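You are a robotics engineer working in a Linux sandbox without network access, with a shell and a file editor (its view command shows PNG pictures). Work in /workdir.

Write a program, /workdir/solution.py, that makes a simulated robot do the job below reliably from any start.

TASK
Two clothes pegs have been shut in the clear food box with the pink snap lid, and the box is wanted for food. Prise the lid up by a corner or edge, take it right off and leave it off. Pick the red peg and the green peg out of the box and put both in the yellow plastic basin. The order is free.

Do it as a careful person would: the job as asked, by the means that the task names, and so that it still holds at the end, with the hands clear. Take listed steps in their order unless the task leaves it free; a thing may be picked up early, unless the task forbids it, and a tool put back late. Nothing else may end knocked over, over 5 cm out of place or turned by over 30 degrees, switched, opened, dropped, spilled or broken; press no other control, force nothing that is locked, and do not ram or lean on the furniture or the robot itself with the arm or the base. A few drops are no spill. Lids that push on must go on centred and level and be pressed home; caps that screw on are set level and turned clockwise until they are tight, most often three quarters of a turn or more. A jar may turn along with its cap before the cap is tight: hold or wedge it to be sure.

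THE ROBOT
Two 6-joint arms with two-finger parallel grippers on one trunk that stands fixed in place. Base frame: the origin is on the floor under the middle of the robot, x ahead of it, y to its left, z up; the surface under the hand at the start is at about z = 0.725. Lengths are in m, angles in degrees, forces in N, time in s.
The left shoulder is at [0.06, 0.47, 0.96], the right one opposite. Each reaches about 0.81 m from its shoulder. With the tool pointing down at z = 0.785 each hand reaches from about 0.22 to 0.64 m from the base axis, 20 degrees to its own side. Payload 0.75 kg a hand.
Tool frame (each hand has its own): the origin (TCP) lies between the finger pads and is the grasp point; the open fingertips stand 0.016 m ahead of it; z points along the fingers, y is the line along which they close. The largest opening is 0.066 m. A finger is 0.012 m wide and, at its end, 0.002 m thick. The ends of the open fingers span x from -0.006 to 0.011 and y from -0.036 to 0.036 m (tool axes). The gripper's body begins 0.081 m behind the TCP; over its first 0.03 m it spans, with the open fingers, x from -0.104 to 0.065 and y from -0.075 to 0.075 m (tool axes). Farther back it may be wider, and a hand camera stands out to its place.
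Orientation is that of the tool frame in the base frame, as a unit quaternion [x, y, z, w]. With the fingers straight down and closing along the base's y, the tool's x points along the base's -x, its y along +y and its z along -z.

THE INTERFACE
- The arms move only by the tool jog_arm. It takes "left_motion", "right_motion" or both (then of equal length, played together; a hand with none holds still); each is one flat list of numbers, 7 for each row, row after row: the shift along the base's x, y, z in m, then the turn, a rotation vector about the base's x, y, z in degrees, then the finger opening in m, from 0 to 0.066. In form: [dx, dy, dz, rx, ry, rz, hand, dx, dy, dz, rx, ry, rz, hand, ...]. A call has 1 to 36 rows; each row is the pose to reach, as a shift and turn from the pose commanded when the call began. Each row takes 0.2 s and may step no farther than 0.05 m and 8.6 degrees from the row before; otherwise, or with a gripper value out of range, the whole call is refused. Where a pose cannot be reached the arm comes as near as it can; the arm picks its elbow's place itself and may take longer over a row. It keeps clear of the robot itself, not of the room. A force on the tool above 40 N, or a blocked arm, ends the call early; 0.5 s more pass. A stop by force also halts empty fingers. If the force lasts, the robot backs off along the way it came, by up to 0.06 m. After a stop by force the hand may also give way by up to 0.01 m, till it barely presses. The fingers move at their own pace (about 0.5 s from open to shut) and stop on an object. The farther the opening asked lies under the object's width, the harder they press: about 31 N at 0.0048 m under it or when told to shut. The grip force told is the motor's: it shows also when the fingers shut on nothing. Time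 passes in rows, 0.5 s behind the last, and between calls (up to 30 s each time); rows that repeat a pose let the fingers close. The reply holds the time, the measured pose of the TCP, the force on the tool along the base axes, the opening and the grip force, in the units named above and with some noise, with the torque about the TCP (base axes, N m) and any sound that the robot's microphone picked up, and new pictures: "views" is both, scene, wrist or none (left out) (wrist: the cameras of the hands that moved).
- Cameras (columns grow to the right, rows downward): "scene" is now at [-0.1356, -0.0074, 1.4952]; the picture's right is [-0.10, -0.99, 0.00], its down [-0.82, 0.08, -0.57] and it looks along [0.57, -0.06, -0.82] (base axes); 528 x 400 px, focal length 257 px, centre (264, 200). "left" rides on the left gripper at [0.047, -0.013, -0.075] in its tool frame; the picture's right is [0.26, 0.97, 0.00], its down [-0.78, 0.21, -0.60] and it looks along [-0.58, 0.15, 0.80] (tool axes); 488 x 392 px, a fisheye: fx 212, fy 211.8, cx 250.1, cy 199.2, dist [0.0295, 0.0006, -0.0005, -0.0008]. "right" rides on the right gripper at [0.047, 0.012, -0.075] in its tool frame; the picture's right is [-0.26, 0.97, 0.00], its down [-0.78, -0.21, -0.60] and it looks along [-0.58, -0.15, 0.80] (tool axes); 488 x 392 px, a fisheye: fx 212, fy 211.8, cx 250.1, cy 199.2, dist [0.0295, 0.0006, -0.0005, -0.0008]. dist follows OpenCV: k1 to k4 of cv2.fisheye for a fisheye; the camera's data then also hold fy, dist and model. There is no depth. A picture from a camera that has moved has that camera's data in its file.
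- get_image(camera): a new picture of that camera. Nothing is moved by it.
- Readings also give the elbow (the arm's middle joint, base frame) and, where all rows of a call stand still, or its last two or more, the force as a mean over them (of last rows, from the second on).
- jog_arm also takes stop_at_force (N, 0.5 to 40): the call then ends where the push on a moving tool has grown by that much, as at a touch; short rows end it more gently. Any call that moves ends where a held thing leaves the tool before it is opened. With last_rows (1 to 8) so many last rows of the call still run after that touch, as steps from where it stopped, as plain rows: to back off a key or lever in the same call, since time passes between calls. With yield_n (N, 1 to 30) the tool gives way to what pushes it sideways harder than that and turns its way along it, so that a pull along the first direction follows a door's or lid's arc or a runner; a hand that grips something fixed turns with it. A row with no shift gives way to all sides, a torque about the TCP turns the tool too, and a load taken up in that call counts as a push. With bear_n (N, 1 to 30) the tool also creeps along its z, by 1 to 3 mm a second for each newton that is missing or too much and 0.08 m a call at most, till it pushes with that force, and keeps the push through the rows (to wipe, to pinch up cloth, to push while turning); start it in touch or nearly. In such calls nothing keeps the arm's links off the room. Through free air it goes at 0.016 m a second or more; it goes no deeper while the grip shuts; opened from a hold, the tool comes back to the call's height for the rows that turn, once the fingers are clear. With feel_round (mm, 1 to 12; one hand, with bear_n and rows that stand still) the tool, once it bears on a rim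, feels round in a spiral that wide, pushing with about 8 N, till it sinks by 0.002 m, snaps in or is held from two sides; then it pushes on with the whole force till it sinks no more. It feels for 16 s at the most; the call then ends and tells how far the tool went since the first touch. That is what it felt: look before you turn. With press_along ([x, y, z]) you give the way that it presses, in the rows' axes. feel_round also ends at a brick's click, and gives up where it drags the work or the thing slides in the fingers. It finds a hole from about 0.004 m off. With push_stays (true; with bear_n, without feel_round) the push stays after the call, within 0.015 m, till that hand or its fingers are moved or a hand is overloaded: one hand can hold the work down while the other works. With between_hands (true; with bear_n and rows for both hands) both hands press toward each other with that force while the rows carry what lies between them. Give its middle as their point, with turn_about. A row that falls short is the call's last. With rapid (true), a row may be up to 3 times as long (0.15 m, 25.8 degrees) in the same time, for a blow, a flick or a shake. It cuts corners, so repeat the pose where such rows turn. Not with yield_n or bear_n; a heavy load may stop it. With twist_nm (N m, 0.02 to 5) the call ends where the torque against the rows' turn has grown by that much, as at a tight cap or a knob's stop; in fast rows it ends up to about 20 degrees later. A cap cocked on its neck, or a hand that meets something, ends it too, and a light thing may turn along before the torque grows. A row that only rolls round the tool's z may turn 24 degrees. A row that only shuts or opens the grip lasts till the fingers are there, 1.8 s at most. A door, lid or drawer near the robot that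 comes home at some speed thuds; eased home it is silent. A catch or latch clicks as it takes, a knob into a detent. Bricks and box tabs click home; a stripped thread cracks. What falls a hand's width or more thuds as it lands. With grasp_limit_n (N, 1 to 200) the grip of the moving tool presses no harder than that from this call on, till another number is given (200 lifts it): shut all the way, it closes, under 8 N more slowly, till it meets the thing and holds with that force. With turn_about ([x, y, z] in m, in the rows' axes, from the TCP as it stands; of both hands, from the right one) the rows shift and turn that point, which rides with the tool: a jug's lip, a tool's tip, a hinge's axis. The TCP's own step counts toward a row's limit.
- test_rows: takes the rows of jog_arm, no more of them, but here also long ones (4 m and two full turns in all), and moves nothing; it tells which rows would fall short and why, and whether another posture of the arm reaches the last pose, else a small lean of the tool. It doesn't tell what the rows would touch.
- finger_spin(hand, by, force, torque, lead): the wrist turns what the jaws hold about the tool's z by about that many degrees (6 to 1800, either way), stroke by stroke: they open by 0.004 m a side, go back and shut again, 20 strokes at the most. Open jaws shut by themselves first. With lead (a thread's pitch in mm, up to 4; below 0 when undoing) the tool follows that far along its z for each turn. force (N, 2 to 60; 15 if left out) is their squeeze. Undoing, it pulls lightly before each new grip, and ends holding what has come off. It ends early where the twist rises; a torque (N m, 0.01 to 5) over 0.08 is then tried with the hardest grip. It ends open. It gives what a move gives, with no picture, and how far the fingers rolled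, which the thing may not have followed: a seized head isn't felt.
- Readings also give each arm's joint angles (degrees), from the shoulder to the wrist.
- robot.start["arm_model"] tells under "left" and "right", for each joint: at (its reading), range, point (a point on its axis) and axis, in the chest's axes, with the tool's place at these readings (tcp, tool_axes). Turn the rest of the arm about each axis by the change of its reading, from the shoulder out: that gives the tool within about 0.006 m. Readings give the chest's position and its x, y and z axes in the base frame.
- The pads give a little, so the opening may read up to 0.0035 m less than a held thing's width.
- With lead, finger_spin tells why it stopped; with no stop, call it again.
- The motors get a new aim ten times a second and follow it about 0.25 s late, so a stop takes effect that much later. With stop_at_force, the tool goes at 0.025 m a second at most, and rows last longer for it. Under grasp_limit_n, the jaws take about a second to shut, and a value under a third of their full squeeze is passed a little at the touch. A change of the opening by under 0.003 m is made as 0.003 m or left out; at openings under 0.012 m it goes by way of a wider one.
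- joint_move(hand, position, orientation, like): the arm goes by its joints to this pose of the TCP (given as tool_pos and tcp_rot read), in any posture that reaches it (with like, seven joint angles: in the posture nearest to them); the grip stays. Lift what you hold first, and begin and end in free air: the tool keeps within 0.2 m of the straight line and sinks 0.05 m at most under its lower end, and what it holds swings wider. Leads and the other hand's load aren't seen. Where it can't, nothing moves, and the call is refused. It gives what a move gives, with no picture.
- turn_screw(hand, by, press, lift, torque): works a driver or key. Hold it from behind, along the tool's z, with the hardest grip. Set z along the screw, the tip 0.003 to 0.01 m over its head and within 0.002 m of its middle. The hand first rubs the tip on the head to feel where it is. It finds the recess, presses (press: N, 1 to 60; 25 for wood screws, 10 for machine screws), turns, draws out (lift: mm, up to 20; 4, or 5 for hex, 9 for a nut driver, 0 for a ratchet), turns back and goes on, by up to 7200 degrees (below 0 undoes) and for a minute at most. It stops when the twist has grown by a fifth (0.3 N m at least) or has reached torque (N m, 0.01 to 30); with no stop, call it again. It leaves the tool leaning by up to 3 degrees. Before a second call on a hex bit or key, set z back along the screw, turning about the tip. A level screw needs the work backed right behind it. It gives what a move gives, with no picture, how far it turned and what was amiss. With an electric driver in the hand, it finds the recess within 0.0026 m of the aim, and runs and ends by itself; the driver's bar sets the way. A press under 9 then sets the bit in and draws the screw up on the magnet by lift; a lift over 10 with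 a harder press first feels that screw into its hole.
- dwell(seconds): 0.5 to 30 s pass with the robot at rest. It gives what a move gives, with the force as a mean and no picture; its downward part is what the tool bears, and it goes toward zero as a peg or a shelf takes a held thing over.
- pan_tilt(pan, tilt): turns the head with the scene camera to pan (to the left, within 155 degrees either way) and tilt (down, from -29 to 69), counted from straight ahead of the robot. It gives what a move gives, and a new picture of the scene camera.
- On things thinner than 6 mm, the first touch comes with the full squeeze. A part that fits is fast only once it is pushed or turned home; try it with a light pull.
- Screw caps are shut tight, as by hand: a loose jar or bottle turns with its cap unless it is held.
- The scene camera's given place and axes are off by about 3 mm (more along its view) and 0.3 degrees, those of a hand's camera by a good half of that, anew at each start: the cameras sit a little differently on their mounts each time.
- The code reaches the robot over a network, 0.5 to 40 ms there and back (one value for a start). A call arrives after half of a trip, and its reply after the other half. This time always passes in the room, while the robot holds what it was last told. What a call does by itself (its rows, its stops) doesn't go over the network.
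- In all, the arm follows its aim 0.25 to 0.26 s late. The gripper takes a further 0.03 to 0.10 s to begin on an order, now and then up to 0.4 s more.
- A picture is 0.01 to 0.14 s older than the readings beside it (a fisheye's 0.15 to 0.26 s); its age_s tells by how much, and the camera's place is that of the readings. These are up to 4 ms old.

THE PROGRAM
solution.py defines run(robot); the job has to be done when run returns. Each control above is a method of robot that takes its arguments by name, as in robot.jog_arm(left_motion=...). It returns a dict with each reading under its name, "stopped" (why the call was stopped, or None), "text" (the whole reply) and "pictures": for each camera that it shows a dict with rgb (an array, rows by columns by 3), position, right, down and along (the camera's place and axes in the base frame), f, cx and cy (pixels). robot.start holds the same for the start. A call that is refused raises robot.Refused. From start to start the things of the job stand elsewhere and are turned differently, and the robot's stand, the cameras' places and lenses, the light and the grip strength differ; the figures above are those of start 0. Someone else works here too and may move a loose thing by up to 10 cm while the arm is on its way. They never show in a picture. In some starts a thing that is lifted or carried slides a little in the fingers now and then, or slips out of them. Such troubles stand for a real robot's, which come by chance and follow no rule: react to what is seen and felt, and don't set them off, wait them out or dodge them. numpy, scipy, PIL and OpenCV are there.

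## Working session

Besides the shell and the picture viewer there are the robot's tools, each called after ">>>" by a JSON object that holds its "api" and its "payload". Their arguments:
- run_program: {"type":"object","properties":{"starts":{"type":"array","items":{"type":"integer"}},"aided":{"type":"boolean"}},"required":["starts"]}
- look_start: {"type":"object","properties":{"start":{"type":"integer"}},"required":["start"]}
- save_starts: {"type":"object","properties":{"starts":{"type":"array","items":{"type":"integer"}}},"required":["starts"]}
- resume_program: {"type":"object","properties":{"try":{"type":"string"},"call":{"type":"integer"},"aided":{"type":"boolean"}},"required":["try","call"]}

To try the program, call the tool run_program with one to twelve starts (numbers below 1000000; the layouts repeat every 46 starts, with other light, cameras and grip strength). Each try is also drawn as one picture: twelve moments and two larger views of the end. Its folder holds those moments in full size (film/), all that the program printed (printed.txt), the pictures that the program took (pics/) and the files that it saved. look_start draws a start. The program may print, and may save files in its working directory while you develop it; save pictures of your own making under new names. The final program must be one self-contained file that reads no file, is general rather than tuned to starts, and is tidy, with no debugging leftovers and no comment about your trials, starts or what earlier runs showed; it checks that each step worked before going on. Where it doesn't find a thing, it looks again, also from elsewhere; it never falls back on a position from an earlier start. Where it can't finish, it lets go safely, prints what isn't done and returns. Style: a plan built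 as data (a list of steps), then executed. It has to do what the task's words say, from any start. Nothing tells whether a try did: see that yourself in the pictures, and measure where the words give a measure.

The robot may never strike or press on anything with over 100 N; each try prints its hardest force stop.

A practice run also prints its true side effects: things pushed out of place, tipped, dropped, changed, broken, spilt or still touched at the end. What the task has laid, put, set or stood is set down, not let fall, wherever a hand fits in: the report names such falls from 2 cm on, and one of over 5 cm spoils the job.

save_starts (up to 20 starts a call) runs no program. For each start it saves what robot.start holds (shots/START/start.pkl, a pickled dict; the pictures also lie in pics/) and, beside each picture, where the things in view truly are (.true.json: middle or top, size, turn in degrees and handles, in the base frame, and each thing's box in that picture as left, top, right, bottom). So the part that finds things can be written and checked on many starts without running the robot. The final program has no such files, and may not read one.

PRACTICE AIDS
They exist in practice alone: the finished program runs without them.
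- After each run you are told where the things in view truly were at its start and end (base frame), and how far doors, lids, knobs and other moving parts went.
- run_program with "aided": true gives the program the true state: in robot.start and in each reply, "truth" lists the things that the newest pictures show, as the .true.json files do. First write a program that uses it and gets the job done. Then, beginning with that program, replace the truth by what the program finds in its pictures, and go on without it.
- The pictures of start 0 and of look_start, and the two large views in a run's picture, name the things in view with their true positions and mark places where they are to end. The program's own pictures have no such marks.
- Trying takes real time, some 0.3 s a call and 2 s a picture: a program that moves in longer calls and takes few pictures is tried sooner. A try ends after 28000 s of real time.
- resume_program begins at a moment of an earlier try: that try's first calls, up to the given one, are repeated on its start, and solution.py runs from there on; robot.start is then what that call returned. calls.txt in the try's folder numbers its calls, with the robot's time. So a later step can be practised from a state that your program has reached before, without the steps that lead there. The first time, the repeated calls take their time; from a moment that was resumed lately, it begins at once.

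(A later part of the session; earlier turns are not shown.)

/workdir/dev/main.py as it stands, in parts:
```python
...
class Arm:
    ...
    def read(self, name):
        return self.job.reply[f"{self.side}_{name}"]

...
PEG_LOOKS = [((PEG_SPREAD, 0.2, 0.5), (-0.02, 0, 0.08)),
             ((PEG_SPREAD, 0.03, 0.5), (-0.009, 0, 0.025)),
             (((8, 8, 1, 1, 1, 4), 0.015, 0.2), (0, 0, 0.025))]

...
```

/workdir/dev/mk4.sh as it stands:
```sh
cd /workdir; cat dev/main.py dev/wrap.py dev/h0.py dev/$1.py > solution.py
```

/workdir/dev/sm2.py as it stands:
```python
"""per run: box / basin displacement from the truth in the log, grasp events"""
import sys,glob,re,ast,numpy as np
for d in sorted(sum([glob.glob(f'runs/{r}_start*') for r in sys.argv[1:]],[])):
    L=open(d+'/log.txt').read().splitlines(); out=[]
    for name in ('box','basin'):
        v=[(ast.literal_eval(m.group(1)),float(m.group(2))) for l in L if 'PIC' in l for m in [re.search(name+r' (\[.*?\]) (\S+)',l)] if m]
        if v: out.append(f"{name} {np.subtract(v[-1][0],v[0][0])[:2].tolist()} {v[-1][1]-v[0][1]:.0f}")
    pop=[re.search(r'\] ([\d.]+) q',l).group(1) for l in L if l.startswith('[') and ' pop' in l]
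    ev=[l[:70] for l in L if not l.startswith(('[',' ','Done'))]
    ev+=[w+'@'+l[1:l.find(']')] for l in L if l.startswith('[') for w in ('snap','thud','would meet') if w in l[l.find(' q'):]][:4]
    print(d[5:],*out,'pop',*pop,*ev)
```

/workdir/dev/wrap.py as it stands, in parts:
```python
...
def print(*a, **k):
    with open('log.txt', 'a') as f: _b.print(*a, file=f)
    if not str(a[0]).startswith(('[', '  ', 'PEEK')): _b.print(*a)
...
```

```bash
cd /workdir; grep -c free_box runs/097*/log.txt | tr '\n' ' '; echo; python3 dev/sm2.py 097 | cut -c1-100; grep -B16 -A8 "something is under" runs/097_start305/log.txt | cut -c1-210; echo; grep -n "put_in_basin\|set_down\|PIC.*right\|sink" runs/097_start300/log.txt | tail -52 | cut -c1-200
```

```text
runs/097_start300/log.txt:0 runs/097_start301/log.txt:0 runs/097_start302/log.txt:0 runs/097_start303/log.txt:0 runs/097_start304/log.txt:0 runs/097_start305/log.txt:0 runs/097_start306/log.txt:0 runs/097_start307/log.txt:0 runs/097_start308/log.txt:0 runs/097_start309/log.txt:0 runs/097_start310/log.txt:0 runs/097_start312/log.txt:0 
097_start300 box [12, -9] 2 basin [-6, -3] 0 pop 0.0205
097_start301 box [-2, -1] -1 basin [-4, -8] 2 pop 0.021
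097_start302 box [0, -29] 2 basin [-9, -9] 1 pop 0.0218
097_start303 box [7, -12] -2 basin [-8, -16] -1 pop 0.0202
097_start304 box [8, -17] 0 basin [-4, 9] 0 pop 0.0192
097_start305 box [-1, -8] 1 basin [-1, 2] 0 pop 0.0213 put the green peg in the basin: something is 
097_start306 box [7, -5] 4 basin [-11, -6] -2 pop 0.0212
097_start307 box [3, -15] 1 basin [74, -58] 2 pop 0.0205 put the green peg in the basin: the right h
097_start308 box [1, -10] 0 basin [-5, 9] 0 pop 0.0201
097_start309 box [8, -12] 1 basin [-4, -2] -2 pop 0.0218
097_start310 box [-31, 1] 8 basin [-5, 13] 1 pop 0.0216
097_start312 box [-27, 0] 5 basin [-7, 14] -1 pop 0.0206
  PIC #13 left box [494, 100, 789] 92 0 | peg [486, 94, 769] 92 0 | basin [420, -184, 751] 20 0 | peg [509, 115, 769] 91 0 | lid [413, 331, 730] 91 0 | peg [695, 294, 730] 90 0
   FIND #13 green peg ([511, 121, 766], [-1.1, 0.1, 5.9], 'moved', [2, 2, 0]) 0.1
   FIND #13 red peg ([485, 97, 770], [-5.5, 0.8, 6.0], 'moved', [0, 1, 2]) 0.1
[114.0] pick_peg<move_peg l [12, 3, 0] -> [528, 125, 784] F [-20, 14, 2] 0.0264 q   
[115.0] pick_peg<move_peg l [-1, 0, 2] -> [528, 125, 785] F [-9, 6, 1] 0.0264 q   
[115.9] pick_peg<move_peg l [0, -2, 16] -> [526, 125, 785] F [2, -1, -5] 0.0264 q   
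[117.3] sink<pick_peg l [-5, 4, -36] -> [526, 125, 773] F [5, -3, 5] 0.0263 q   
[118.2] slide<sink l [0, 0, -4] -> [526, 125, 768] F [4, -2, 6] 0.0264 q   
[119.2] slide<sink l [0, 0, -4] -> [526, 124, 766] F [6, -5, 8] 0.0264 q   
[120.1] slide<sink l [0, 0, -4] -> [527, 124, 766] F [4, -3, 12] 0.0267 q   
[121.1] slide<sink l [1, -1, 11] -> [527, 124, 766] F [5, -4, 6] 0.0264 q   
[122.7] grip<pick_peg l [0, 0, 0] -> [527, 124, 766] F [5, -4, 6] 0.0117 q   
[124.2] slide<rise l [2, -2, 35] -> [523, 128, 777] F [6, -6, -8] 0.0117 q   
[125.4] slide<rise l [4, -3, 14] -> [526, 125, 790] F [1, -1, -8] 0.0117 q   
[127.1] rise<pick_peg l [-16, 5, 61] -> [514, 128, 852] F [-1, 2, -9] 0.0117 q   
[130.1] carry<put_on_table l [-167, -156, 8] -> [351, -32, 882] F [-2, 6, 1] 0.0117 q   
put the green peg in the basin: something is under the left hand
[131.2] travel<park l [1, -2, 68] -> [352, -35, 928] F [-1, 2, -9] 0.0117 q   
[133.6] swing<travel l JM -> [319, 569, 967] F [13, 3, 1] 0.012 q [-21, -12, 118, 0, 76, -21]  
[134.6] travel<park l [-2, 1, 10] -> [316, 570, 977] F [13, 4, 2] 0.012 q   
  PIC #14 scene box [495, 96, 789] 91 0 | peg [486, 90, 769] 91 0 | basin [420, -184, 751] 20 0 | peg [299, 567, 985] 83 13 | lid [413, 331, 730] 91 0
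   FIND #14 basin ([415, -182, 779], [-8.4, 1.7, 162.9], 'moved', [-85, -182, 3]) 0.1
   FIND #14 lid ([403, 325, 746], [-1.0, 3.2, 0.6], 'moved', [-97, 325, -30]) 0.0
[141.5] carry<put_on_table l [26, -601, -128] -> [342, -26, 847] F [-10, 21, 0] 0.012 q   
[142.5] carry<put_on_table l [6, -5, 23] -> [344, -31, 849] F [-2, 5, -7] 0.012 q   

187:[192.1] grip<set_down r [0, 0, 0] -> [451, -119, 733] F [-4, -4, 1] 0.0241 q   
189:[195.0] rise<set_down r [-8, -2, 33] -> [444, -123, 783] F [13, 12, -6] 0.0241 q   
190:[196.3] put_in_basin<move_peg r [-20, -20, 66] -> [427, -140, 852] F [12, 12, -4] 0.0241 q   
192:  PIC #20 right box [414, 144, 789] 92 0 | peg [406, 138, 769] 92 0 | basin [444, -125, 751] 40 0 | peg [437, -118, 734] 92 0 | lid [310, 389, 730] 89 0
218:[218.7] sink<pick_peg l [-3, 6, -31] -> [418, 152, 764] F [-5, 5, 17] 0.0243 q   
219:[219.6] slide<sink l [0, 0, -4] -> [419, 152, 764] F [-8, 6, 21] 0.0245 q   
220:[220.5] slide<sink l [0, 0, -4] -> [421, 151, 764] F [-8, 9, 25] 0.0245 q   
221:[222.0] slide<sink l [1, -1, 13] -> [421, 150, 764] F [0, 0, 8] 0.0266 q   
227:[232.1] set_down<put_on_table l [14, -16, -2] -> [292, -51, 855] F [-9, 19, 0] 0.0103 q   
228:[233.0] set_down<put_on_table l [2, -1, 20] -> [294, -52, 859] F [-4, 7, -6] 0.0103 q   
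229:[235.2] set_down<put_on_table l [-4, 8, -125] -> [291, -47, 756] F [3, -5, 5] 0.0103 q   
230:[236.1] set_down<put_on_table l [1, -4, -2] -> [293, -46, 750] F [-7, 19, 4] 0.0103 q   
231:[237.4] sink<set_down l [0, -4, -17] -> [291, -48, 733] F [-7, 17, 5] 0.0103 q   
232:[238.4] slide<sink l [0, 0, -4] -> [291, -49, 730] F [-6, 15, 6] 0.0103 q   
233:[239.3] slide<sink l [0, 0, -4] -> [291, -50, 726] F [-3, 9, 5] 0.0103 q   
234:[240.3] slide<sink l [0, 0, -4] -> [291, -50, 725] F [-7, 16, 9] 0.0103 q   
235:[241.2] slide<sink l [0, 0, -4] -> [292, -51, 725] F [-5, 14, 14] 0.0103 q   
236:[242.4] slide<sink l [1, -2, 13] -> [292, -51, 725] F [-1, 6, 2] 0.0101 q   
237:[243.9] grip<set_down l [0, 0, 0] -> [291, -53, 726] F [0, 1, 2] 0.0239 q   
240:[247.9] rise<set_down l [-7, 4, 34] -> [288, -52, 787] F [8, -20, -7] 0.0241 q   
247:  PIC #24 right box [417, 141, 789] 92 0 | peg [282, -65, 727] -4 90 | basin [444, -125, 751] 40 0 | lid [310, 389, 730] 89 0
254:  PIC #25 right box [417, 141, 789] 92 0 | peg [282, -65, 727] -4 90 | basin [444, -125, 751] 40 0 | peg [437, -118, 734] 92 0 | lid [310, 389, 730] 89 0
261:  PIC #26 right box [417, 141, 789] 92 0 | peg [282, -65, 727] -4 90 | basin [444, -125, 751] 40 0 | lid [310, 389, 730] 89 0
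265:[269.8] sink<pick_peg r [-2, -9, -33] -> [271, -72, 751] F [1, 4, 6] 0.0272 q   
266:[270.7] slide<sink r [0, 0, -4] -> [272, -72, 747] F [2, 5, 6] 0.0272 q   
267:[271.6] slide<sink r [0, 0, -4] -> [271, -73, 743] F [0, 1, 7] 0.0272 q   
268:[272.6] slide<sink r [0, 0, -4] -> [272, -74, 738] F [0, 0, 5] 0.0272 q   
269:[273.5] slide<sink r [0, 0, -5] -> [272, -74, 733] F [0, 0, 6] 0.0272 q   
270:[274.4] slide<sink r [0, 0, -5] -> [272, -74, 730] F [-2, -2, 10] 0.0274 q   
271:[275.9] slide<sink r [0, 0, -4] -> [272, -74, 730] F [-6, -8, 21] 0.0262 q   
272:[276.9] slide<sink r [0, 0, -4] -> [272, -74, 730] F [-6, -11, 26] 0.026 q   
273:[277.8] slide<sink r [1, 2, 14] -> [272, -75, 729] F [-2, -1, 5] 0.0249 q   
278:[286.1] carry<put_in_basin r [147, -55, -13] -> [410, -134, 881] F [-12, -12, -1] 0.0099 q   
280:  PIC #27 right box [417, 141, 789] 92 0 | peg [427, -127, 881] -53 94 | basin [444, -125, 751] 40 0 | peg [437, -118, 734] 92 0 | lid [310, 389, 730] 89 0
282:[288.1] carry<put_in_basin r [-11, -2, -3] -> [402, -138, 865] F [13, 14, -2] 0.0099 q   
283:[289.5] put_in_basin<move_peg r [6, -12, -58] -> [408, -146, 825] F [3, 4, 6] 0.0099 q   
285:  PIC #28 right box [417, 141, 789] 92 0 | peg [423, -138, 825] -50 94 | basin [444, -125, 751] 40 0 | peg [437, -118, 734] 92 0 | lid [310, 389, 730] 89 0
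287:[291.7] set_down<put_in_basin r [23, 5, 1] -> [428, -144, 819] F [-13, -10, 1] 0.0099 q   
288:[292.6] set_down<put_in_basin r [1, 2, 5] -> [430, -143, 823] F [-11, -12, 0] 0.0099 q   
289:[294.1] set_down<put_in_basin r [-5, -2, -56] -> [428, -143, 773] F [4, 3, 6] 0.0099 q   
290:[295.7] sink<set_down r [1, 1, -23] -> [427, -141, 749] F [-1, 0, 5] 0.0099 q   
291:[296.6] slide<sink r [0, 0, -5] -> [428, -141, 745] F [2, 2, 5] 0.0099 q   
292:[297.6] slide<sink r [0, 0, -5] -> [427, -142, 740] F [0, 0, 5] 0.0099 q   
293:[298.5] slide<sink r [0, 0, -5] -> [426, -144, 733] F [-3, -3, 5] 0.0099 q   
294:[299.4] slide<sink r [-1, -1, -6] -> [428, -142, 732] F [-2, -2, 12] 0.0099 q   
295:[300.4] slide<sink r [0, 0, -4] -> [428, -142, 731] F [-3, -4, 14] 0.0099 q   
296:[301.3] slide<sink r [2, 2, 9] -> [429, -142, 731] F [5, 4, 5] 0.0099 q   
297:[302.9] grip<set_down r [0, 0, 0] -> [429, -141, 731] F [4, 4, 4] 0.0238 q   
299:[305.7] rise<set_down r [-8, -3, 33] -> [422, -146, 785] F [12, 10, -7] 0.0238 q   
300:[306.9] put_in_basin<move_peg r [-17, 4, 64] -> [407, -142, 844] F [3, 1, -8] 0.0238 q   
302:  PIC #29 right box [417, 141, 789] 92 0 | peg [440, -142, 731] -7 90 | basin [442, -132, 751] 41 0 | peg [443, -122, 734] 65 0 | lid [310, 389, 730] 89 0
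308:  PIC #30 right box [417, 141, 789] 92 0 | peg [440, -142, 731] -7 90 | basin [442, -132, 751] 41 0 | peg [443, -122, 734] 65 0 | lid [310, 389, 730] 89 0
```

```bash
cd /workdir; sed -n '196,247p' runs/097_start300/log.txt | cut -c1-200; python3 dev/ov2.py runs/097_start300 /tmp/a.png 1.0 3 21 22 23 24 25 26
```

```text
[201.7] travel<park r [-3, 0, 10] -> [317, -570, 977] F [12, -4, 2] 0.0241 q   
[203.7] swing<travel l JM -> [383, 163, 924] F [-10, 10, 0] 0.0241 q [45, 14, 96, -5, 61, 50]  
[205.1] travel<go_over l [0, -2, -41] -> [386, 158, 887] F [3, -1, 6] 0.0241 q   
[206.0] look<pick_peg l [0, 0, 0] -> [386, 158, 886] F [2, 0, 4] 0.0241 q   
  PIC #21 left box [414, 144, 789] 92 0 | peg [406, 138, 769] 92 0 | basin [444, -125, 751] 40 0 | peg [437, -118, 734] 92 0 | lid [310, 389, 730] 89 0 | peg [606, 344, 730] 90 0
   FIND #21 red peg ([403, 155, 760], [0.0, 0.4, 3.3], 'moved', [-6, 6, -10]) 0.1
   FIND #21 green peg None 0.0
[207.8] pick_peg<move_peg l [4, -3, -53] -> [388, 155, 833] F [0, 0, 5] 0.0241 q   
[208.8] pick_peg<move_peg l [7, -6, 20] -> [391, 153, 834] F [1, -2, -9] 0.0241 q   
[209.8] look<pick_peg l [0, 0, 0] -> [391, 153, 835] F [2, -3, -6] 0.0241 q   
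  PIC #22 left box [414, 144, 789] 92 0 | peg [406, 138, 769] 92 0 | basin [444, -125, 751] 40 0 | peg [437, -118, 734] 92 0 | lid [310, 389, 730] 89 0 | peg [606, 344, 730] 90 0
   FIND #22 red peg ([415, 156, 750], [0.4, 0.7, 3.5], 'moved', [11, 2, -9]) 0.1
   FIND #22 green peg None 0.0
[211.7] pick_peg<move_peg l [18, 8, -80] -> [409, 159, 773] F [-10, 8, 6] 0.0241 q   
[212.6] pick_peg<move_peg l [3, -2, -2] -> [413, 157, 769] F [-10, 10, 2] 0.0241 q   
[213.6] look<pick_peg l [0, 0, 0] -> [413, 157, 768] F [-10, 10, 2] 0.0241 q   
  PIC #23 left box [417, 147, 789] 92 0 | peg [410, 141, 766] 2 90 | basin [444, -125, 751] 40 0 | peg [437, -118, 734] 92 0 | lid [310, 389, 730] 89 0 | peg [606, 344, 730] 90 0
   FIND #23 red peg ([425, 152, 751], [-0.2, 0.4, 178.0], 'moved', [11, -4, 0]) 0.9
   FIND #23 green peg None 0.0
[215.4] pick_peg<move_peg l [5, -3, 0] -> [420, 154, 768] F [-12, 9, 2] 0.0241 q   
[216.4] pick_peg<move_peg l [-1, -2, 14] -> [419, 154, 769] F [7, -5, -7] 0.0241 q   
[217.3] pick_peg<move_peg l [-1, -2, 2] -> [417, 153, 769] F [13, -10, -5] 0.0241 q   
[218.7] sink<pick_peg l [-3, 6, -31] -> [418, 152, 764] F [-5, 5, 17] 0.0243 q   
[219.6] slide<sink l [0, 0, -4] -> [419, 152, 764] F [-8, 6, 21] 0.0245 q   
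[220.5] slide<sink l [0, 0, -4] -> [421, 151, 764] F [-8, 9, 25] 0.0245 q   
[222.0] slide<sink l [1, -1, 13] -> [421, 150, 764] F [0, 0, 8] 0.0266 q   
[223.6] grip<pick_peg l [0, 0, 0] -> [420, 151, 763] F [0, 0, 7] 0.0103 q   
[225.1] slide<rise l [1, -1, 29] -> [415, 156, 771] F [4, -4, -9] 0.0103 q   
[226.4] slide<rise l [6, -5, 18] -> [419, 152, 785] F [-1, 1, -10] 0.0103 q   
[228.2] rise<pick_peg l [-17, 8, 60] -> [407, 157, 848] F [7, -5, -7] 0.0103 q   
[230.9] carry<put_on_table l [-128, -191, -4] -> [282, -34, 858] F [-6, 19, 0] 0.0103 q   
[232.1] set_down<put_on_table l [14, -16, -2] -> [292, -51, 855] F [-9, 19, 0] 0.0103 q   
[233.0] set_down<put_on_table l [2, -1, 20] -> [294, -52, 859] F [-4, 7, -6] 0.0103 q   
[235.2] set_down<put_on_table l [-4, 8, -125] -> [291, -47, 756] F [3, -5, 5] 0.0103 q   
[236.1] set_down<put_on_table l [1, -4, -2] -> [293, -46, 750] F [-7, 19, 4] 0.0103 q   
[237.4] sink<set_down l [0, -4, -17] -> [291, -48, 733] F [-7, 17, 5] 0.0103 q   
[238.4] slide<sink l [0, 0, -4] -> [291, -49, 730] F [-6, 15, 6] 0.0103 q   
[239.3] slide<sink l [0, 0, -4] -> [291, -50, 726] F [-3, 9, 5] 0.0103 q   
[240.3] slide<sink l [0, 0, -4] -> [291, -50, 725] F [-7, 16, 9] 0.0103 q   
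[241.2] slide<sink l [0, 0, -4] -> [292, -51, 725] F [-5, 14, 14] 0.0103 q   
[242.4] slide<sink l [1, -2, 13] -> [292, -51, 725] F [-1, 6, 2] 0.0101 q   
[243.9] grip<set_down l [0, 0, 0] -> [291, -53, 726] F [0, 1, 2] 0.0239 q   
[245.5] slide<rise l [0, -1, 30] -> [290, -49, 737] F [7, -16, -9] 0.0241 q   
[246.6] slide<rise l [1, -4, 13] -> [289, -50, 748] F [-1, 0, -9] 0.0241 q   
[247.9] rise<set_down l [-7, 4, 34] -> [288, -52, 787] F [8, -20, -7] 0.0241 q   
[249.7] travel<park l [1, -2, 147] -> [288, -59, 928] F [1, -1, -8] 0.0241 q   
[252.2] swing<travel l JM -> [318, 570, 968] F [12, 4, 0] 0.0241 q [-21, -12, 118, 0, 75, -21]  
[253.1] travel<park l [-2, 0, 11] -> [316, 570, 977] F [11, 3, 0] 0.0241 q   
[255.5] swing<travel r JM -> [279, -72, 924] F [-6, -13, 0] 0.0241 q [63, 15, 94, -5, 61, 67]  
[256.8] travel<go_over r [-1, 1, -81] -> [278, -68, 849] F [3, 3, 6] 0.0272 q   
[257.8] look<pick_peg r [0, 0, 0] -> [278, -68, 848] F [2, 3, 6] 0.0272 q   
  PIC #24 right box [417, 141, 789] 92 0 | peg [282, -65, 727] -4 90 | basin [444, -125, 751] 40 0 | lid [310, 389, 730] 89 0
```

View /tmp/a.png

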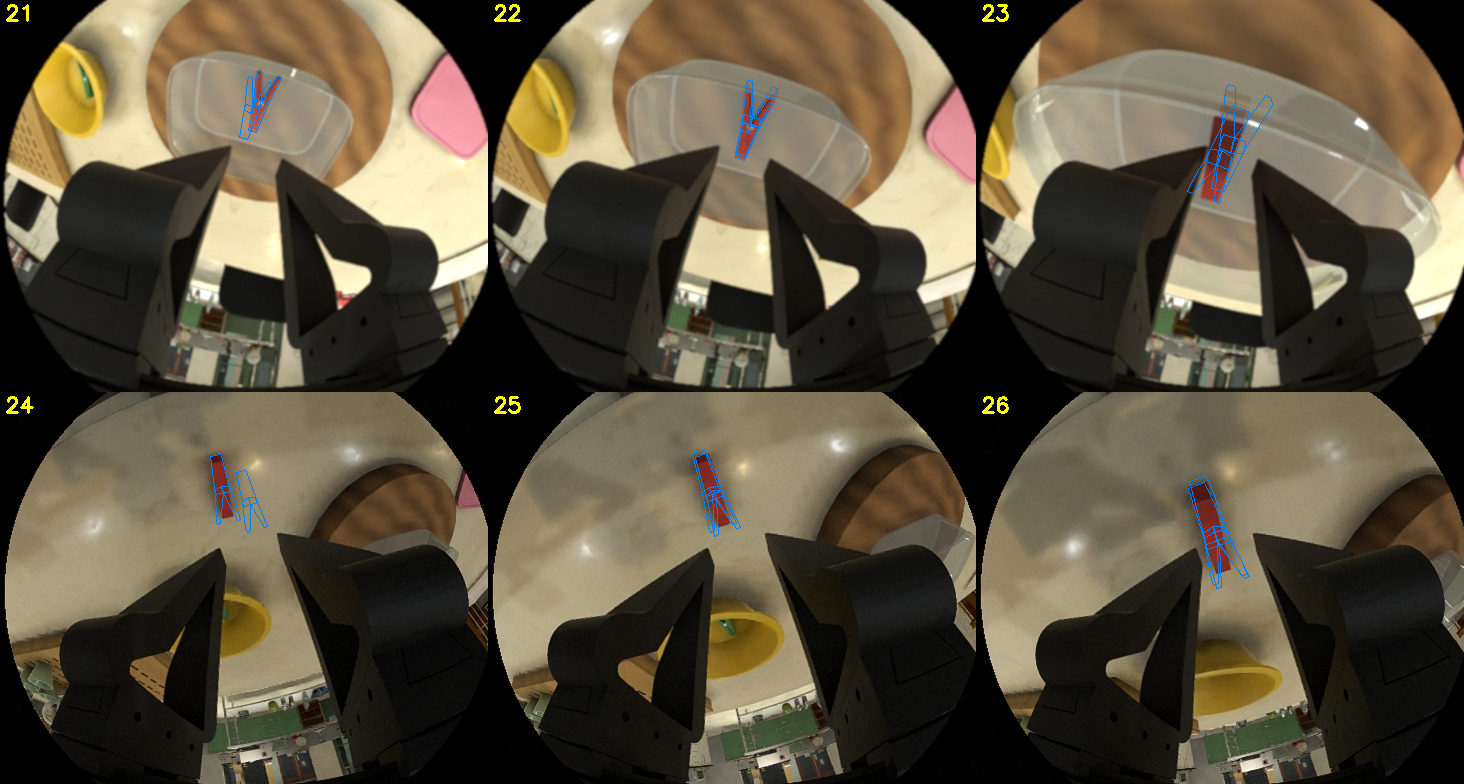

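```bash
cd /workdir; cat > dev/t52.py <<'E'
import re,glob,sys,numpy as np
rows=[]
for d in sorted(sum([glob.glob(f'runs/{r}_*') for r in sys.argv[1:]],[])):
    try: L=open(d+'/log.txt').read().splitlines()
    except: continue
    sag={'l':None,'r':12}
    for i,l in enumerate(L):
        if 'slide<lift_lid' in l and 'grip<lift_lid' in L[i-1]:
            sag['l']=eval(re.search(r'-> (\[[^\]]*\])',L[i-1]).group(1))[2]-821
        if 'grip<pick_peg' in l and 'grip<pick_peg' not in L[i-1]:
            side=l.split()[2]
            tip=eval(re.search(r'-> (\[[^\]]*\])',l).group(1))
            pics=[k for k in range(i) if 'PIC' in L[k]][-3:]
            try: P=[eval(re.search(r'peg \((\[[^\]]*\])',L[k+1]).group(1)) for k in pics]
            except: continue
            floor=764 if tip[2]>752 and 'box' in L[pics[0]] and np.hypot(*(np.array(eval(re.search(r'box (\[[^\]]*\])',L[pics[0]]).group(1)))-tip)[:2])<100 else 725
            true=tip[2]+5
            rows.append((d[5:],side,floor,L[pics[0]+1].split()[2],[p[2]-true for p in P],floor+5+sag[side]-true))
            sag[side]=tip[2]-floor
for side in 'lr':
  for floor in (764,725):
    R=[r for r in rows if r[1]==side and r[2]==floor]
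    if not R: continue
    A=np.array([[*r[4],r[5]] for r in R])
    print(side,floor,len(R),'mean',A.mean(0).round(1),'sd',A.std(0).round(1),'min',A.min(0),'max',A.max(0))
for r in rows:
    if abs(r[4][1])>7: print(r)
E
python3 dev/t52.py 088 091 092 093 094 097
```

```text
l 764 105 mean [-8.1 -7.9 -8.   0.9] sd [4.1 4.4 4.3 6. ] min [-21 -22 -23 -16] max [ 0 11 11 17]
l 725 3 mean [  5.    5.7   5.7 -11.7] sd [14.1 18.7 17.2 14.4] min [ -5  -9  -8 -32] max [25 32 30  0]
r 764 7 mean [-12.1  -6.1  -6.6   7.3] sd [4.7 4.7 4.5 5.8] min [-21 -10 -11   1] max [-6  4  3 18]
r 725 79 mean [-7.2 -5.3 -5.3  4. ] sd [5.7 5.2 5.  5.8] min [-17 -12 -12 -31] max [25 20 19 13]
('088_start202', 'l', 764, 'green', [-11, -12, -13], -9)
('088_start202', 'l', 764, 'red', [-15, -8, -9], 3)
('088_start207', 'l', 764, 'green', [-7, -10, -9], 4)
('088_start207', 'l', 764, 'red', [-15, -13, -13], -1)
('088_start215', 'r', 725, 'red', [7, 9, 8], 1)
('088_start217', 'r', 725, 'red', [-9, -8, -8], 0)
('088_start227', 'r', 725, 'red', [-9, -8, -8], 0)
('091_start191', 'r', 725, 'green', [-15, -10, -8], 7)
('091_start221', 'l', 764, 'red', [-14, -8, -10], -2)
('091_start225', 'l', 725, 'green', [25, 32, 30], -32)
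('091_start274', 'r', 764, 'green', [-16, -10, -10], 7)
('092_start216', 'l', 764, 'green', [-16, -11, -11], 16)
('092_start216', 'l', 764, 'red', [-13, -18, -17], 0)
('092_start254', 'l', 764, 'green', [-11, -9, -10], 15)
('092_start254', 'l', 764, 'red', [-10, -16, -16], 0)
('092_start254', 'r', 725, 'red', [-6, -8, -8], -1)
('092_start255', 'r', 764, 'green', [-13, -10, -11], 10)
('092_start255', 'r', 764, 'red', [-10, -10, -10], 1)
('092_start264', 'l', 764, 'red', [-5, -12, -11], 0)
('092_start266', 'l', 764, 'green', [-9, -9, -8], 3)
('092_start266', 'l', 764, 'red', [-6, -10, -10], 0)
('092_start273', 'l', 764, 'green', [-8, -8, -7], -6)
('092_start273', 'l', 764, 'red', [-13, -10, -11], 0)
('093_start10', 'l', 764, 'green', [-11, -12, -12], 3)
('093_start10', 'l', 764, 'green', [-18, -18, -18], -7)
('093_start10', 'l', 764, 'green', [-21, -22, -23], 1)
('093_start10', 'l', 764, 'red', [-11, -11, -12], 7)
('093_start11', 'l', 764, 'green', [-11, -11, -11], 7)
('093_start11', 'l', 764, 'red', [-8, -11, -12], 0)
('093_start19', 'l', 764, 'green', [-11, -11, -10], 4)
('093_start19', 'l', 764, 'red', [-8, -10, -11], 1)
('093_start2', 'r', 725, 'green', [-14, -9, -9], 9)
('093_start2', 'r', 725, 'red', [-12, -9, -9], 0)
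('093_start21', 'l', 764, 'green', [-16, -17, -16], -9)
('093_start21', 'r', 725, 'red', [-11, -8, -8], 0)
('093_start27', 'r', 725, 'green', [9, 20, 19], -31)
('093_start27', 'l', 764, 'red', [-10, 11, 11], 9)
('093_start27', 'r', 725, 'red', [25, 16, 15], 6)
('093_start34', 'l', 764, 'green', [-12, -10, -10], 5)
('093_start34', 'l', 764, 'red', [-8, -16, -15], 0)
('093_start5', 'l', 764, 'red', [-4, -10, -8], 0)
('093_start5', 'r', 725, 'red', [-7, -8, -8], 0)
('094_start0', 'l', 764, 'green', [-13, -13, -12], 7)
('094_start0', 'l', 764, 'red', [-15, -11, -12], -1)
('094_start18', 'l', 764, 'green', [-8, -10, -10], -6)
('094_start18', 'l', 764, 'red', [-15, -15, -15], -1)
('094_start24', 'l', 764, 'green', [-14, -14, -12], 17)
('094_start24', 'l', 764, 'red', [-13, -16, -15], 0)
('094_start27', 'r', 725, 'green', [-9, -8, -8], 7)
('094_start27', 'l', 725, 'red', [-5, -9, -8], 0)
('094_start27', 'r', 725, 'red', [-7, -8, -8], 0)
('094_start40', 'r', 725, 'green', [-11, -8, -8], 7)
('094_start40', 'l', 764, 'red', [-7, -8, -9], -1)
('094_start40', 'r', 725, 'red', [-10, -8, -8], 0)
('094_start41', 'l', 764, 'green', [-8, -10, -11], -16)
('094_start41', 'l', 764, 'red', [-9, -9, -9], 2)
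('097_start300', 'l', 764, 'green', [-14, -10, -10], 15)
('097_start300', 'r', 725, 'green', [-7, -8, -8], 7)
('097_start300', 'l', 764, 'red', [-8, -18, -17], 1)
('097_start300', 'r', 725, 'red', [10, 13, 13], 1)
('097_start302', 'r', 725, 'green', [-9, -8, -7], 10)
('097_start302', 'l', 764, 'red', [-7, -10, -10], -1)
('097_start303', 'l', 764, 'green', [-6, -9, -9], 12)
('097_start303', 'l', 764, 'red', [-7, -10, -10], 0)
('097_start303', 'r', 725, 'red', [-7, -8, -8], 0)
('097_start304', 'l', 764, 'red', [-4, -8, -8], 0)
('097_start305', 'r', 725, 'green', [-17, -12, -12], 7)
('097_start305', 'r', 725, 'red', [-16, -11, -11], 1)
('097_start306', 'r', 725, 'green', [-12, -10, -10], 9)
('097_start306', 'r', 725, 'red', [-9, -9, -8], 0)
('097_start307', 'l', 764, 'red', [-4, -9, -9], -1)
('097_start308', 'l', 764, 'green', [-8, -9, -9], 8)
('097_start308', 'l', 764, 'red', [-5, -15, -14], 0)
('097_start309', 'r', 725, 'green', [-11, -10, -10], 10)
('097_start309', 'r', 725, 'red', [-10, -10, -10], 0)
('097_start310', 'l', 764, 'red', [-9, -10, -10], -1)
```

```bash
cd /workdir; python3 - <<'E'
p='dev/main.py'; s=open(p).read()
s=s.replace("(-0.009, 0, 0.025))","(-0.009, 0, 0.029))").replace("0.015, 0.2), (0, 0, 0.025))]","0.015, 0.2), (0, 0, 0.029))]")
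open(p,'w').write(s)
import ast,re,collections
t=ast.parse(s)
words=collections.Counter(re.findall(r'[A-Za-z_]\w*',re.sub(r'#.*','',s)))
defs=set()
for n in ast.walk(t):
    if isinstance(n,(ast.FunctionDef,ast.ClassDef)): defs.add(n.name)
    if isinstance(n,ast.Name) and isinstance(n.ctx,ast.Store): defs.add(n.id)
    if isinstance(n,ast.Attribute) and isinstance(n.ctx,ast.Store): defs.add(n.attr)
    if isinstance(n,ast.alias): defs.add(n.asname or n.name)
print('used once:',[d for d in defs if words[d]<2])
for f in ast.walk(t):
    if isinstance(f,ast.FunctionDef):
        loads={n.id for n in ast.walk(f) if isinstance(n,ast.Name) and isinstance(n.ctx,ast.Load)}
        st={n.id for n in ast.walk(f) if isinstance(n,ast.Name) and isinstance(n.ctx,ast.Store)}|{a.arg for a in f.args.args}
        u=st-loads-{'_','self'}
        if u: print(f.name,u)
E
grep -n -A3 "^PEG_LOOKS" dev/main.py; grep -n -i "truth\|open(\|pickle\|debug\|trial\|earlier run" dev/main.py; grep -n "#" dev/main.py | cut -c1-150 | sed 's/.*# /# /' | head -70
```

```text
used once: ['run']
1010:PEG_LOOKS = [((PEG_SPREAD, 0.2, 0.5), (-0.02, 0, 0.08)),
1011-             ((PEG_SPREAD, 0.03, 0.5), (-0.009, 0, 0.029)),
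1012-             (((8, 8, 1, 1, 1, 4), 0.015, 0.2), (0, 0, 0.029))]
1013-
# ------------------------------------------------------------------ geometry
# a move is a shift followed by a rotation vector
# -------------------------------------------------------------------- things
# A shape is a union of convex bodies.  `tint` picks its pixels from log(R/G) and log(B/G),
# `contrast` weighs R, G and B so that it stands out, and `headings` are the ways its
# x axis may lie against the long axis of its silhouette.
# the nose points along x
# -------------------------------------------------------------------- vision
# Corners of one finger in the tool frame, with its pad at y = 0.
# a fisheye bends the edges between corners
# dents in a convex thing's outline belong to what lies before it
# ---------------------------------------------------------------------- arms
# midway between the fingertips, in the tool frame
# the hand's corners must stay ahead of the robot's stand or above it
# keeps the backs of the fingers off the box's far wall
# at this height a hand in any orientation clears the things of the job
# N m per radian
# By friction the first three joints trail their commands: so far turning back, so far turning on.
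# the name of what the fingers hold
# the pose of a held peg in the tool frame
# how much higher the fingertips read than they are
# a thing seen farther than this from where the head saw it is taken to have been moved
# as it is left if the call ends in a stop
# eases the pressure without lifting
# it may be this arm's readings that are off
# ----------------------------------------------------------------------- job
# pan and tilt
# how far off a guess may be, in millimetres and degrees
# then "loose", then "lifted"
# whether the hands have been at the box since the last survey
# how far they have moved it in all
# where each was last seen or let go
# places where it has since been sought in vain
# ------------------------------------------------------------------- the lid
# Places are given in the lid's frame, whose y axis runs along the box toward the left hand.
# They are those of the left hand; the right hand takes their mirror image.
# A way to hold the hand and its fingers, the point of them that is aimed, and the bend of the wrist.
# how far the long walls and the end walls are from the middle
# taking the lid and the pegs moves the light box by about this much
# The share of its load that each joint of each arm is to bear; friction bears the rest.
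# height of the fingertips, pitch
# a lid that has only just let go would snap back
# lowers the lid and draws the fingertip out of its groove
# a lid that has jumped or fallen back has no end that stands out
# ------------------------------------------------------------------ the pegs
# The looks on the way down to a peg: what `find` needs, then where to go from the grasp, in the peg's axes.
# The fingers pass the rim over the peg's middle, since its nose may lie close to a wall.
# From low down a wall may hide the peg's tails, so the last look hardly changes its height.
# room for the leaning fingers
# ------------------------------------------------------------------ the plan
# a degenerate picture can upset a fit
```

```bash
cd /workdir && cp dev/main.py solution.py && python3 -c "import ast;ast.parse(open('solution.py').read())" && wc -l solution.py && diff dev/main.py dev/main_v12.py; sed -n 1,330p solution.py
```

```text
1300 solution.py
1011,1012c1011,1012
<              ((PEG_SPREAD, 0.03, 0.5), (-0.009, 0, 0.029)),
<              (((8, 8, 1, 1, 1, 4), 0.015, 0.2), (0, 0, 0.029))]
---
>              ((PEG_SPREAD, 0.03, 0.5), (-0.009, 0, 0.025)),
>              (((8, 8, 1, 1, 1, 4), 0.015, 0.2), (0, 0, 0.025))]
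"""Prise the lid off the food box and put the two clothes pegs in the basin.

The head camera tells roughly where things are.  Each contact is then aimed
with the camera of the hand that makes it, by fitting the outline of a model
of the thing, so that the errors of that arm's readings cancel out.
Lengths are in metres, angles in degrees, forces in newtons.
"""

from collections import namedtuple

import cv2
import numpy as np
from scipy.ndimage import distance_transform_edt, map_coordinates
from scipy.optimize import least_squares
from scipy.spatial.transform import Rotation


class Setback(Exception):
    """A step did not work out; it may be tried again."""


class Refusal(Setback):
    """The robot refused a call, so nothing has moved."""


# ------------------------------------------------------------------ geometry

UP = np.array([0.0, 0.0, 1.0])
LEVEL = np.eye(3)
STILL = np.zeros(6)  # a move is a shift followed by a rotation vector


def unit(vector):
    return np.asarray(vector, float) / np.linalg.norm(vector)


def turn(rotvec):
    return Rotation.from_rotvec(np.radians(rotvec)).as_matrix()


def rotvec_of(rotation):
    return np.degrees(Rotation.from_matrix(rotation).as_rotvec())


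def bearing(vector):
    return np.degrees(np.arctan2(vector[1], vector[0]))


def elevation(vector):
    return np.degrees(np.arctan2(vector[2], np.hypot(vector[0], vector[1])))


def apart(a, b):
    """Distance on the table plane."""
    return np.hypot(a[0] - b[0], a[1] - b[1])


def frame(z, near_x):
    z = unit(z)
    x = unit(near_x - z * (near_x @ z))
    return np.c_[x, np.cross(z, x), z]


def aim(heading, pitch, roll=0):
    """Tool orientation with the fingers `pitch` below the horizon; at roll 0 the camera is under them."""
    return turn(heading * UP) @ turn([0, 90 + pitch, 0]) @ turn(roll * UP)


class Pose(namedtuple("Pose", "position rotation")):
    def at(self, points):
        """Points of this frame in the base frame."""
        return self.position + np.asarray(points) @ self.rotation.T

    def local(self, points):
        return (np.asarray(points) - self.position) @ self.rotation

    def carry(self, pose):
        """A pose of this frame in the base frame."""
        return Pose(self.at(pose.position), self.rotation @ pose.rotation)

    def inverse(self):
        return Pose(self.local(np.zeros(3)), self.rotation.T)

    def moved(self, move):
        return Pose(self.position + move[:3], turn(move[3:]) @ self.rotation)

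    def move_to(self, other):
        return np.r_[other.position - self.position, rotvec_of(other.rotation @ self.rotation.T)]

    @property
    def heading(self):
        return bearing(self.rotation[:, 0])

    def levelled(self):
        return Pose(self.position, turn(self.heading * UP))


# -------------------------------------------------------------------- things

TABLE_Z = 0.725
BOX_FLOOR_Z = TABLE_Z + 0.039
LID_Z = TABLE_Z + 0.091
BASIN_DEPTH = 0.047
BASIN_RIM_Z = TABLE_Z + 0.051
PEG_HEIGHT = 0.010


def ring(half_x, half_y, z, power=2):
    """A superellipse: a circle, or with a higher power a rounded rectangle."""
    angles = np.linspace(0, 2 * np.pi, 48, endpoint=False)
    c, s = np.cos(angles), np.sin(angles)
    radius = (np.abs(c) ** power + np.abs(s) ** power) ** (-1 / power)
    return np.c_[half_x * radius * c, half_y * radius * s, np.full(len(c), z)]


def prism(corners, height):
    return np.array([(x, y, z) for x, y in corners for z in (-height / 2, height / 2)])


# A shape is a union of convex bodies.  `tint` picks its pixels from log(R/G) and log(B/G),
# `contrast` weighs R, G and B so that it stands out, and `headings` are the ways its
# x axis may lie against the long axis of its silhouette.
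Shape = namedtuple("Shape", "name bodies tint contrast headings")

LID = Shape(
    "lid",
    [np.vstack([ring(0.0568, 0.0789, -0.0047, 5), ring(0.0573, 0.0794, 0.0034, 5),
                ring(0.0566, 0.0787, 0.0046, 5)])],
    lambda red, blue: (red > 0.1) & (red + blue > 0.25) & (blue > 0.17 * red),
    (1, -2, 1), (-90,))
BASIN = Shape(
    "basin",
    [np.vstack([ring(0.07, 0.07, -0.001), ring(0.07, 0.07, -0.004), ring(0.044, 0.044, -0.05)])],
    lambda red, blue: (blue < -0.55) & (red > 0) & (red < 0.08 - 0.28 * blue),
    (0.5, 0.5, -1), (0,))
PEG_BODIES = [  # the nose points along x
    prism([(0.031, 0.0043), (0.031, -0.0043), (-0.002, -0.0066), (-0.002, 0.0066)], PEG_HEIGHT),
    prism([(-0.031, 0.0112), (-0.031, 0.0078), (-0.002, 0), (0.002, 0), (0, 0.0065)], PEG_HEIGHT),
    prism([(-0.031, -0.0112), (-0.031, -0.0078), (-0.002, 0), (0.002, 0), (0, -0.0065)], PEG_HEIGHT)]
PEGS = {
    "red": Shape("red peg", PEG_BODIES,
                 lambda red, blue: (red > 0.36) & (blue < 0.15 * red) & (blue > -0.45 * red),
                 (1, -1.3, 0.3), (0, 180)),
    "green": Shape("green peg", PEG_BODIES,
                   lambda red, blue: (red < -0.18) & (blue < 0.4 * red),
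                   (-1, 1, 0), (0, 180))}


# -------------------------------------------------------------------- vision

# Corners of one finger in the tool frame, with its pad at y = 0.
FINGER = np.array([
    (0.0085, 0, 0.016), (-0.001, 0, 0.016), (0.0085, 0.002, 0.016), (0.022, 0, -0.04),
    (-0.015, 0, -0.06), (0.028, 0, -0.058), (0.022, 0.018, -0.035), (-0.015, 0.018, -0.035),
    (0.028, 0.03, -0.058), (0.028, 0.03, -0.045)])


def disc(radius):
    return cv2.getStructuringElement(cv2.MORPH_ELLIPSE, (2 * radius + 1, 2 * radius + 1))


def grown(mask, radius=1):
    return cv2.dilate(mask.astype(np.uint8), disc(radius)) > 0


def white_balance(rgb):
    """Channel gains that make the bright surfaces of a picture grey."""
    pixels = rgb.reshape(-1, 3).astype(float) + 1
    bright = pixels[pixels[:, 1] >= np.percentile(pixels[:, 1], 70)]
    return np.median(bright[:, 1:2] / bright, axis=0)


class Picture:
    def __init__(self, data, gains):
        self.origin = np.array(data["position"])
        self.axes = np.c_[data["right"], data["down"], data["along"]]
        self.focal = np.array([data["f"], data.get("fy", data["f"])])
        self.centre = np.array([data["cx"], data["cy"]]) - 0.5
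        self.fisheye = [*data["dist"][::-1], 1] if data.get("model") == "fisheye" else None
        self.rgb = (data["rgb"] * gains).astype(np.float32)
        smooth = cv2.GaussianBlur(self.rgb, (0, 0), 0.8) + 5
        self.red, self.blue = (np.log(smooth[..., k] / smooth[..., 1]) for k in (0, 2))
        self.brightness = smooth.max(axis=2)
        rows, columns = np.indices(self.red.shape)
        self.hidden = np.ones(self.red.shape, bool)
        self.hidden[4:-4, 4:-4] = False
        if self.fisheye:
            self.hidden |= np.hypot(columns - self.centre[0], rows - self.centre[1]) > 238

    def project(self, points):
        local = (np.atleast_2d(points) - self.origin) @ self.axes
        off_axis = np.hypot(local[:, 0], local[:, 1]) + 1e-12
        angle = np.arctan2(off_axis, local[:, 2])
        radius = angle * np.polyval(self.fisheye, angle ** 2) if self.fisheye else np.tan(angle)
        return self.centre + self.focal * local[:, :2] * (radius / off_axis)[:, None]

    def rays(self, pixels):
        flat = (np.atleast_2d(pixels) - self.centre) / self.focal
        radius = np.hypot(flat[:, 0], flat[:, 1]) + 1e-12
        angle = np.arctan(radius)
        for _ in range(8 if self.fisheye else 0):
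            angle = radius / np.polyval(self.fisheye, angle ** 2)
        return np.c_[flat * (np.sin(angle) / radius)[:, None], np.cos(angle)] @ self.axes.T

    def on_level(self, pixels, z):
        """Where the rays of these pixels come down to the height z."""
        rays = self.rays(pixels)
        return self.origin + rays * ((z - self.origin[2]) / np.minimum(rays[:, 2], -0.05))[:, None]

    def silhouette(self, bodies):
        mask = np.zeros(self.red.shape, np.uint8)
        for points in bodies:
            cv2.fillConvexPoly(mask, cv2.convexHull(self.project(points).round().astype(np.int32)), 1)
        return mask

    def hide(self, bodies):
        blend = np.linspace(0, 1, 6)[:, None, None, None]  # a fisheye bends the edges between corners
        dense = [(body[:, None] * blend + body[None] * (1 - blend)).reshape(-1, 3) for body in bodies]
        self.hidden |= grown(self.silhouette(dense), 5)

    def blobs(self, shape, least=6):
        """Connected patches of the shape's colour, as masks, the largest first."""
        mask = (shape.tint(self.red, self.blue) & (self.brightness > 35)).astype(np.uint8)
        count, labels = cv2.connectedComponents(cv2.morphologyEx(mask, cv2.MORPH_CLOSE, disc(2)))
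        sizes = np.bincount(labels[mask > 0], minlength=count)
        return [labels == k for k in np.argsort(-sizes)[:8] if k and sizes[k] >= least]

    def outline(self, shape, blob):
        """Points on the free edge of a blob, to a fraction of a pixel."""
        contours = cv2.findContours(blob.astype(np.uint8), cv2.RETR_EXTERNAL, cv2.CHAIN_APPROX_NONE)[0]
        contour = max(contours, key=len)[:, 0]
        free = ~self.hidden[contour[:, 1], contour[:, 0]]
        if len(shape.bodies) == 1:  # dents in a convex thing's outline belong to what lies before it
            hull = cv2.convexHull(contour)
            free &= [cv2.pointPolygonTest(hull, point, True) < 2.5 for point in contour.astype(float).tolist()]
        tangent = np.roll(contour, -3, axis=0) - np.roll(contour, 3, axis=0)
        normal = tangent[:, ::-1] * [-1, 1] / (np.linalg.norm(tangent, axis=1, keepdims=True) + 1e-9)
        offsets = np.arange(-3.5, 3.6, 0.25)
        probes = contour[:, None] + normal[:, None] * offsets[None, :, None]
        profile = map_coordinates(self.rgb @ np.float32(shape.contrast), [probes[..., 1], probes[..., 0]],
                                  order=1, mode="nearest")
        inner, outer = profile[:, :10].mean(axis=1), profile[:, -5:].mean(axis=1)
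        share = np.clip((profile - outer[:, None]) / np.maximum(inner - outer, 1)[:, None], 0, 1)
        edge = contour + normal * (offsets[0] + 0.25 * (share.sum(axis=1) - 0.5))[:, None]
        return edge[free & (inner - outer > 15)]


def angle_outside(origin, rays, body):
    """How far each ray passes outside a convex body, in radians (negative inside)."""
    corners = body - origin
    corners /= np.linalg.norm(corners, axis=1, keepdims=True)
    view = frame(corners.mean(axis=0), np.array([0.3, 0.5, 0.8]))
    flat = corners @ view
    hull = corners[cv2.convexHull(np.float32(1000 * flat[:, :2] / flat[:, 2:]), returnPoints=False)[:, 0]]
    normals = np.cross(hull, np.roll(hull, -1, axis=0))
    normals /= np.linalg.norm(normals, axis=1, keepdims=True) + 1e-12
    return (rays @ (normals * -np.sign(normals @ view[:, 2])[:, None]).T).max(axis=1)


def fit_outline(picture, shape, edge, guess, spread):
    """The pose near `guess` (by `spread`: millimetres and degrees) whose outline follows `edge`."""
    rays = picture.rays(edge)

    def posed(change):
        return Pose(guess.position + change[:3] / 1000, turn(change[3:]) @ guess.rotation)

    def misfit(change, tolerance):
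        pose = posed(change)
        gaps = np.min([angle_outside(picture.origin, rays, pose.at(body)) for body in shape.bodies], axis=0)
        gaps = (gaps * picture.focal[0] + 0.3) / tolerance
        return np.r_[0.5 * np.sign(gaps) * np.sqrt(np.log1p(gaps ** 2)), change / spread]

    change = np.zeros(6)
    for tolerance in (20, 4, 1):
        change = least_squares(misfit, change, args=(tolerance,), max_nfev=20, ftol=1e-4).x
    return posed(change)


def blob_poses(picture, shape, blob, z):
    """Level poses at the height z that lie along a blob."""
    points = picture.on_level(np.argwhere(blob)[:, ::-1], z)
    middle = points.mean(axis=0)
    long_axis = np.linalg.eigh(np.cov((points - middle)[:, :2].T))[1][:, 1]
    heading = bearing(long_axis) % 180
    return [Pose(middle, turn((heading + offset) * UP)) for offset in shape.headings]


def find(picture, shape, guess, spread, within, share=0.6):
    """The pose of the shape if the picture shows that share of it so near the guess, else None."""
    best, best_match = None, share
    shown = ~picture.hidden
    expected = picture.silhouette([guess.at(body) for body in shape.bodies]) > 0
    blobs = picture.blobs(shape, least=max(6, (expected & shown).sum() // 12))
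    for blob in blobs[:4]:
        edge = picture.outline(shape, blob)
        if len(edge) < 20:
            continue
        guesses = [guess] if (blob & expected).any() else []
        guesses += [pose for pose in blob_poses(picture, shape, blob, guess.position[2])
                    if apart(pose.position, guess.position) < within]
        for start in guesses:
            pose = fit_outline(picture, shape, edge, start, np.array(spread, float))
            model = picture.silhouette([pose.at(body) for body in shape.bodies]) > 0
            seen = blob | (model & np.any(blobs, axis=0))
            either = (model | seen) & shown
            match = (either & grown(model) & grown(seen)).sum() / max(either.sum(), 1)
            if match > best_match and np.linalg.norm(pose.position - guess.position) < within:
                best, best_match = pose, match
            if best_match > 0.9:
                return best
    return best


class TableMap:
    """How far each place within the arms' reach is from anything that is not bare table."""

    CELL = 0.005

    def __init__(self, picture, beside):
        xs, ys = np.arange(0.15, 0.9, self.CELL), np.arange(-0.7, 1.0, self.CELL)
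        self.corner = np.array([xs[0], ys[0]])
        self.points = np.stack(np.broadcast_arrays(xs[:, None], ys[None], TABLE_Z), axis=-1)
        pixels = picture.project(self.points.reshape(-1, 3)).T[::-1]
        look = np.stack([map_coordinates(layer, pixels, order=1, cval=9).reshape(len(xs), len(ys))
                         for layer in (picture.red, picture.blue, np.log(picture.brightness))], axis=-1)
        distance = np.linalg.norm(self.points[..., :2] - beside[:2], axis=-1)
        around = (distance > 0.17) & (distance < 0.26) & (self.points[..., 0] > beside[0] - 0.1)
        odd = look - np.median(look[around], axis=0)
        bare = (np.abs(odd[..., :2]) < [0.07, 0.1]).all(axis=-1) & (odd[..., 2] > -0.3) & (odd[..., 2] < 0.5)
        labels = cv2.connectedComponents(cv2.morphologyEx(bare.astype(np.uint8), cv2.MORPH_OPEN, disc(1)))[1]
```

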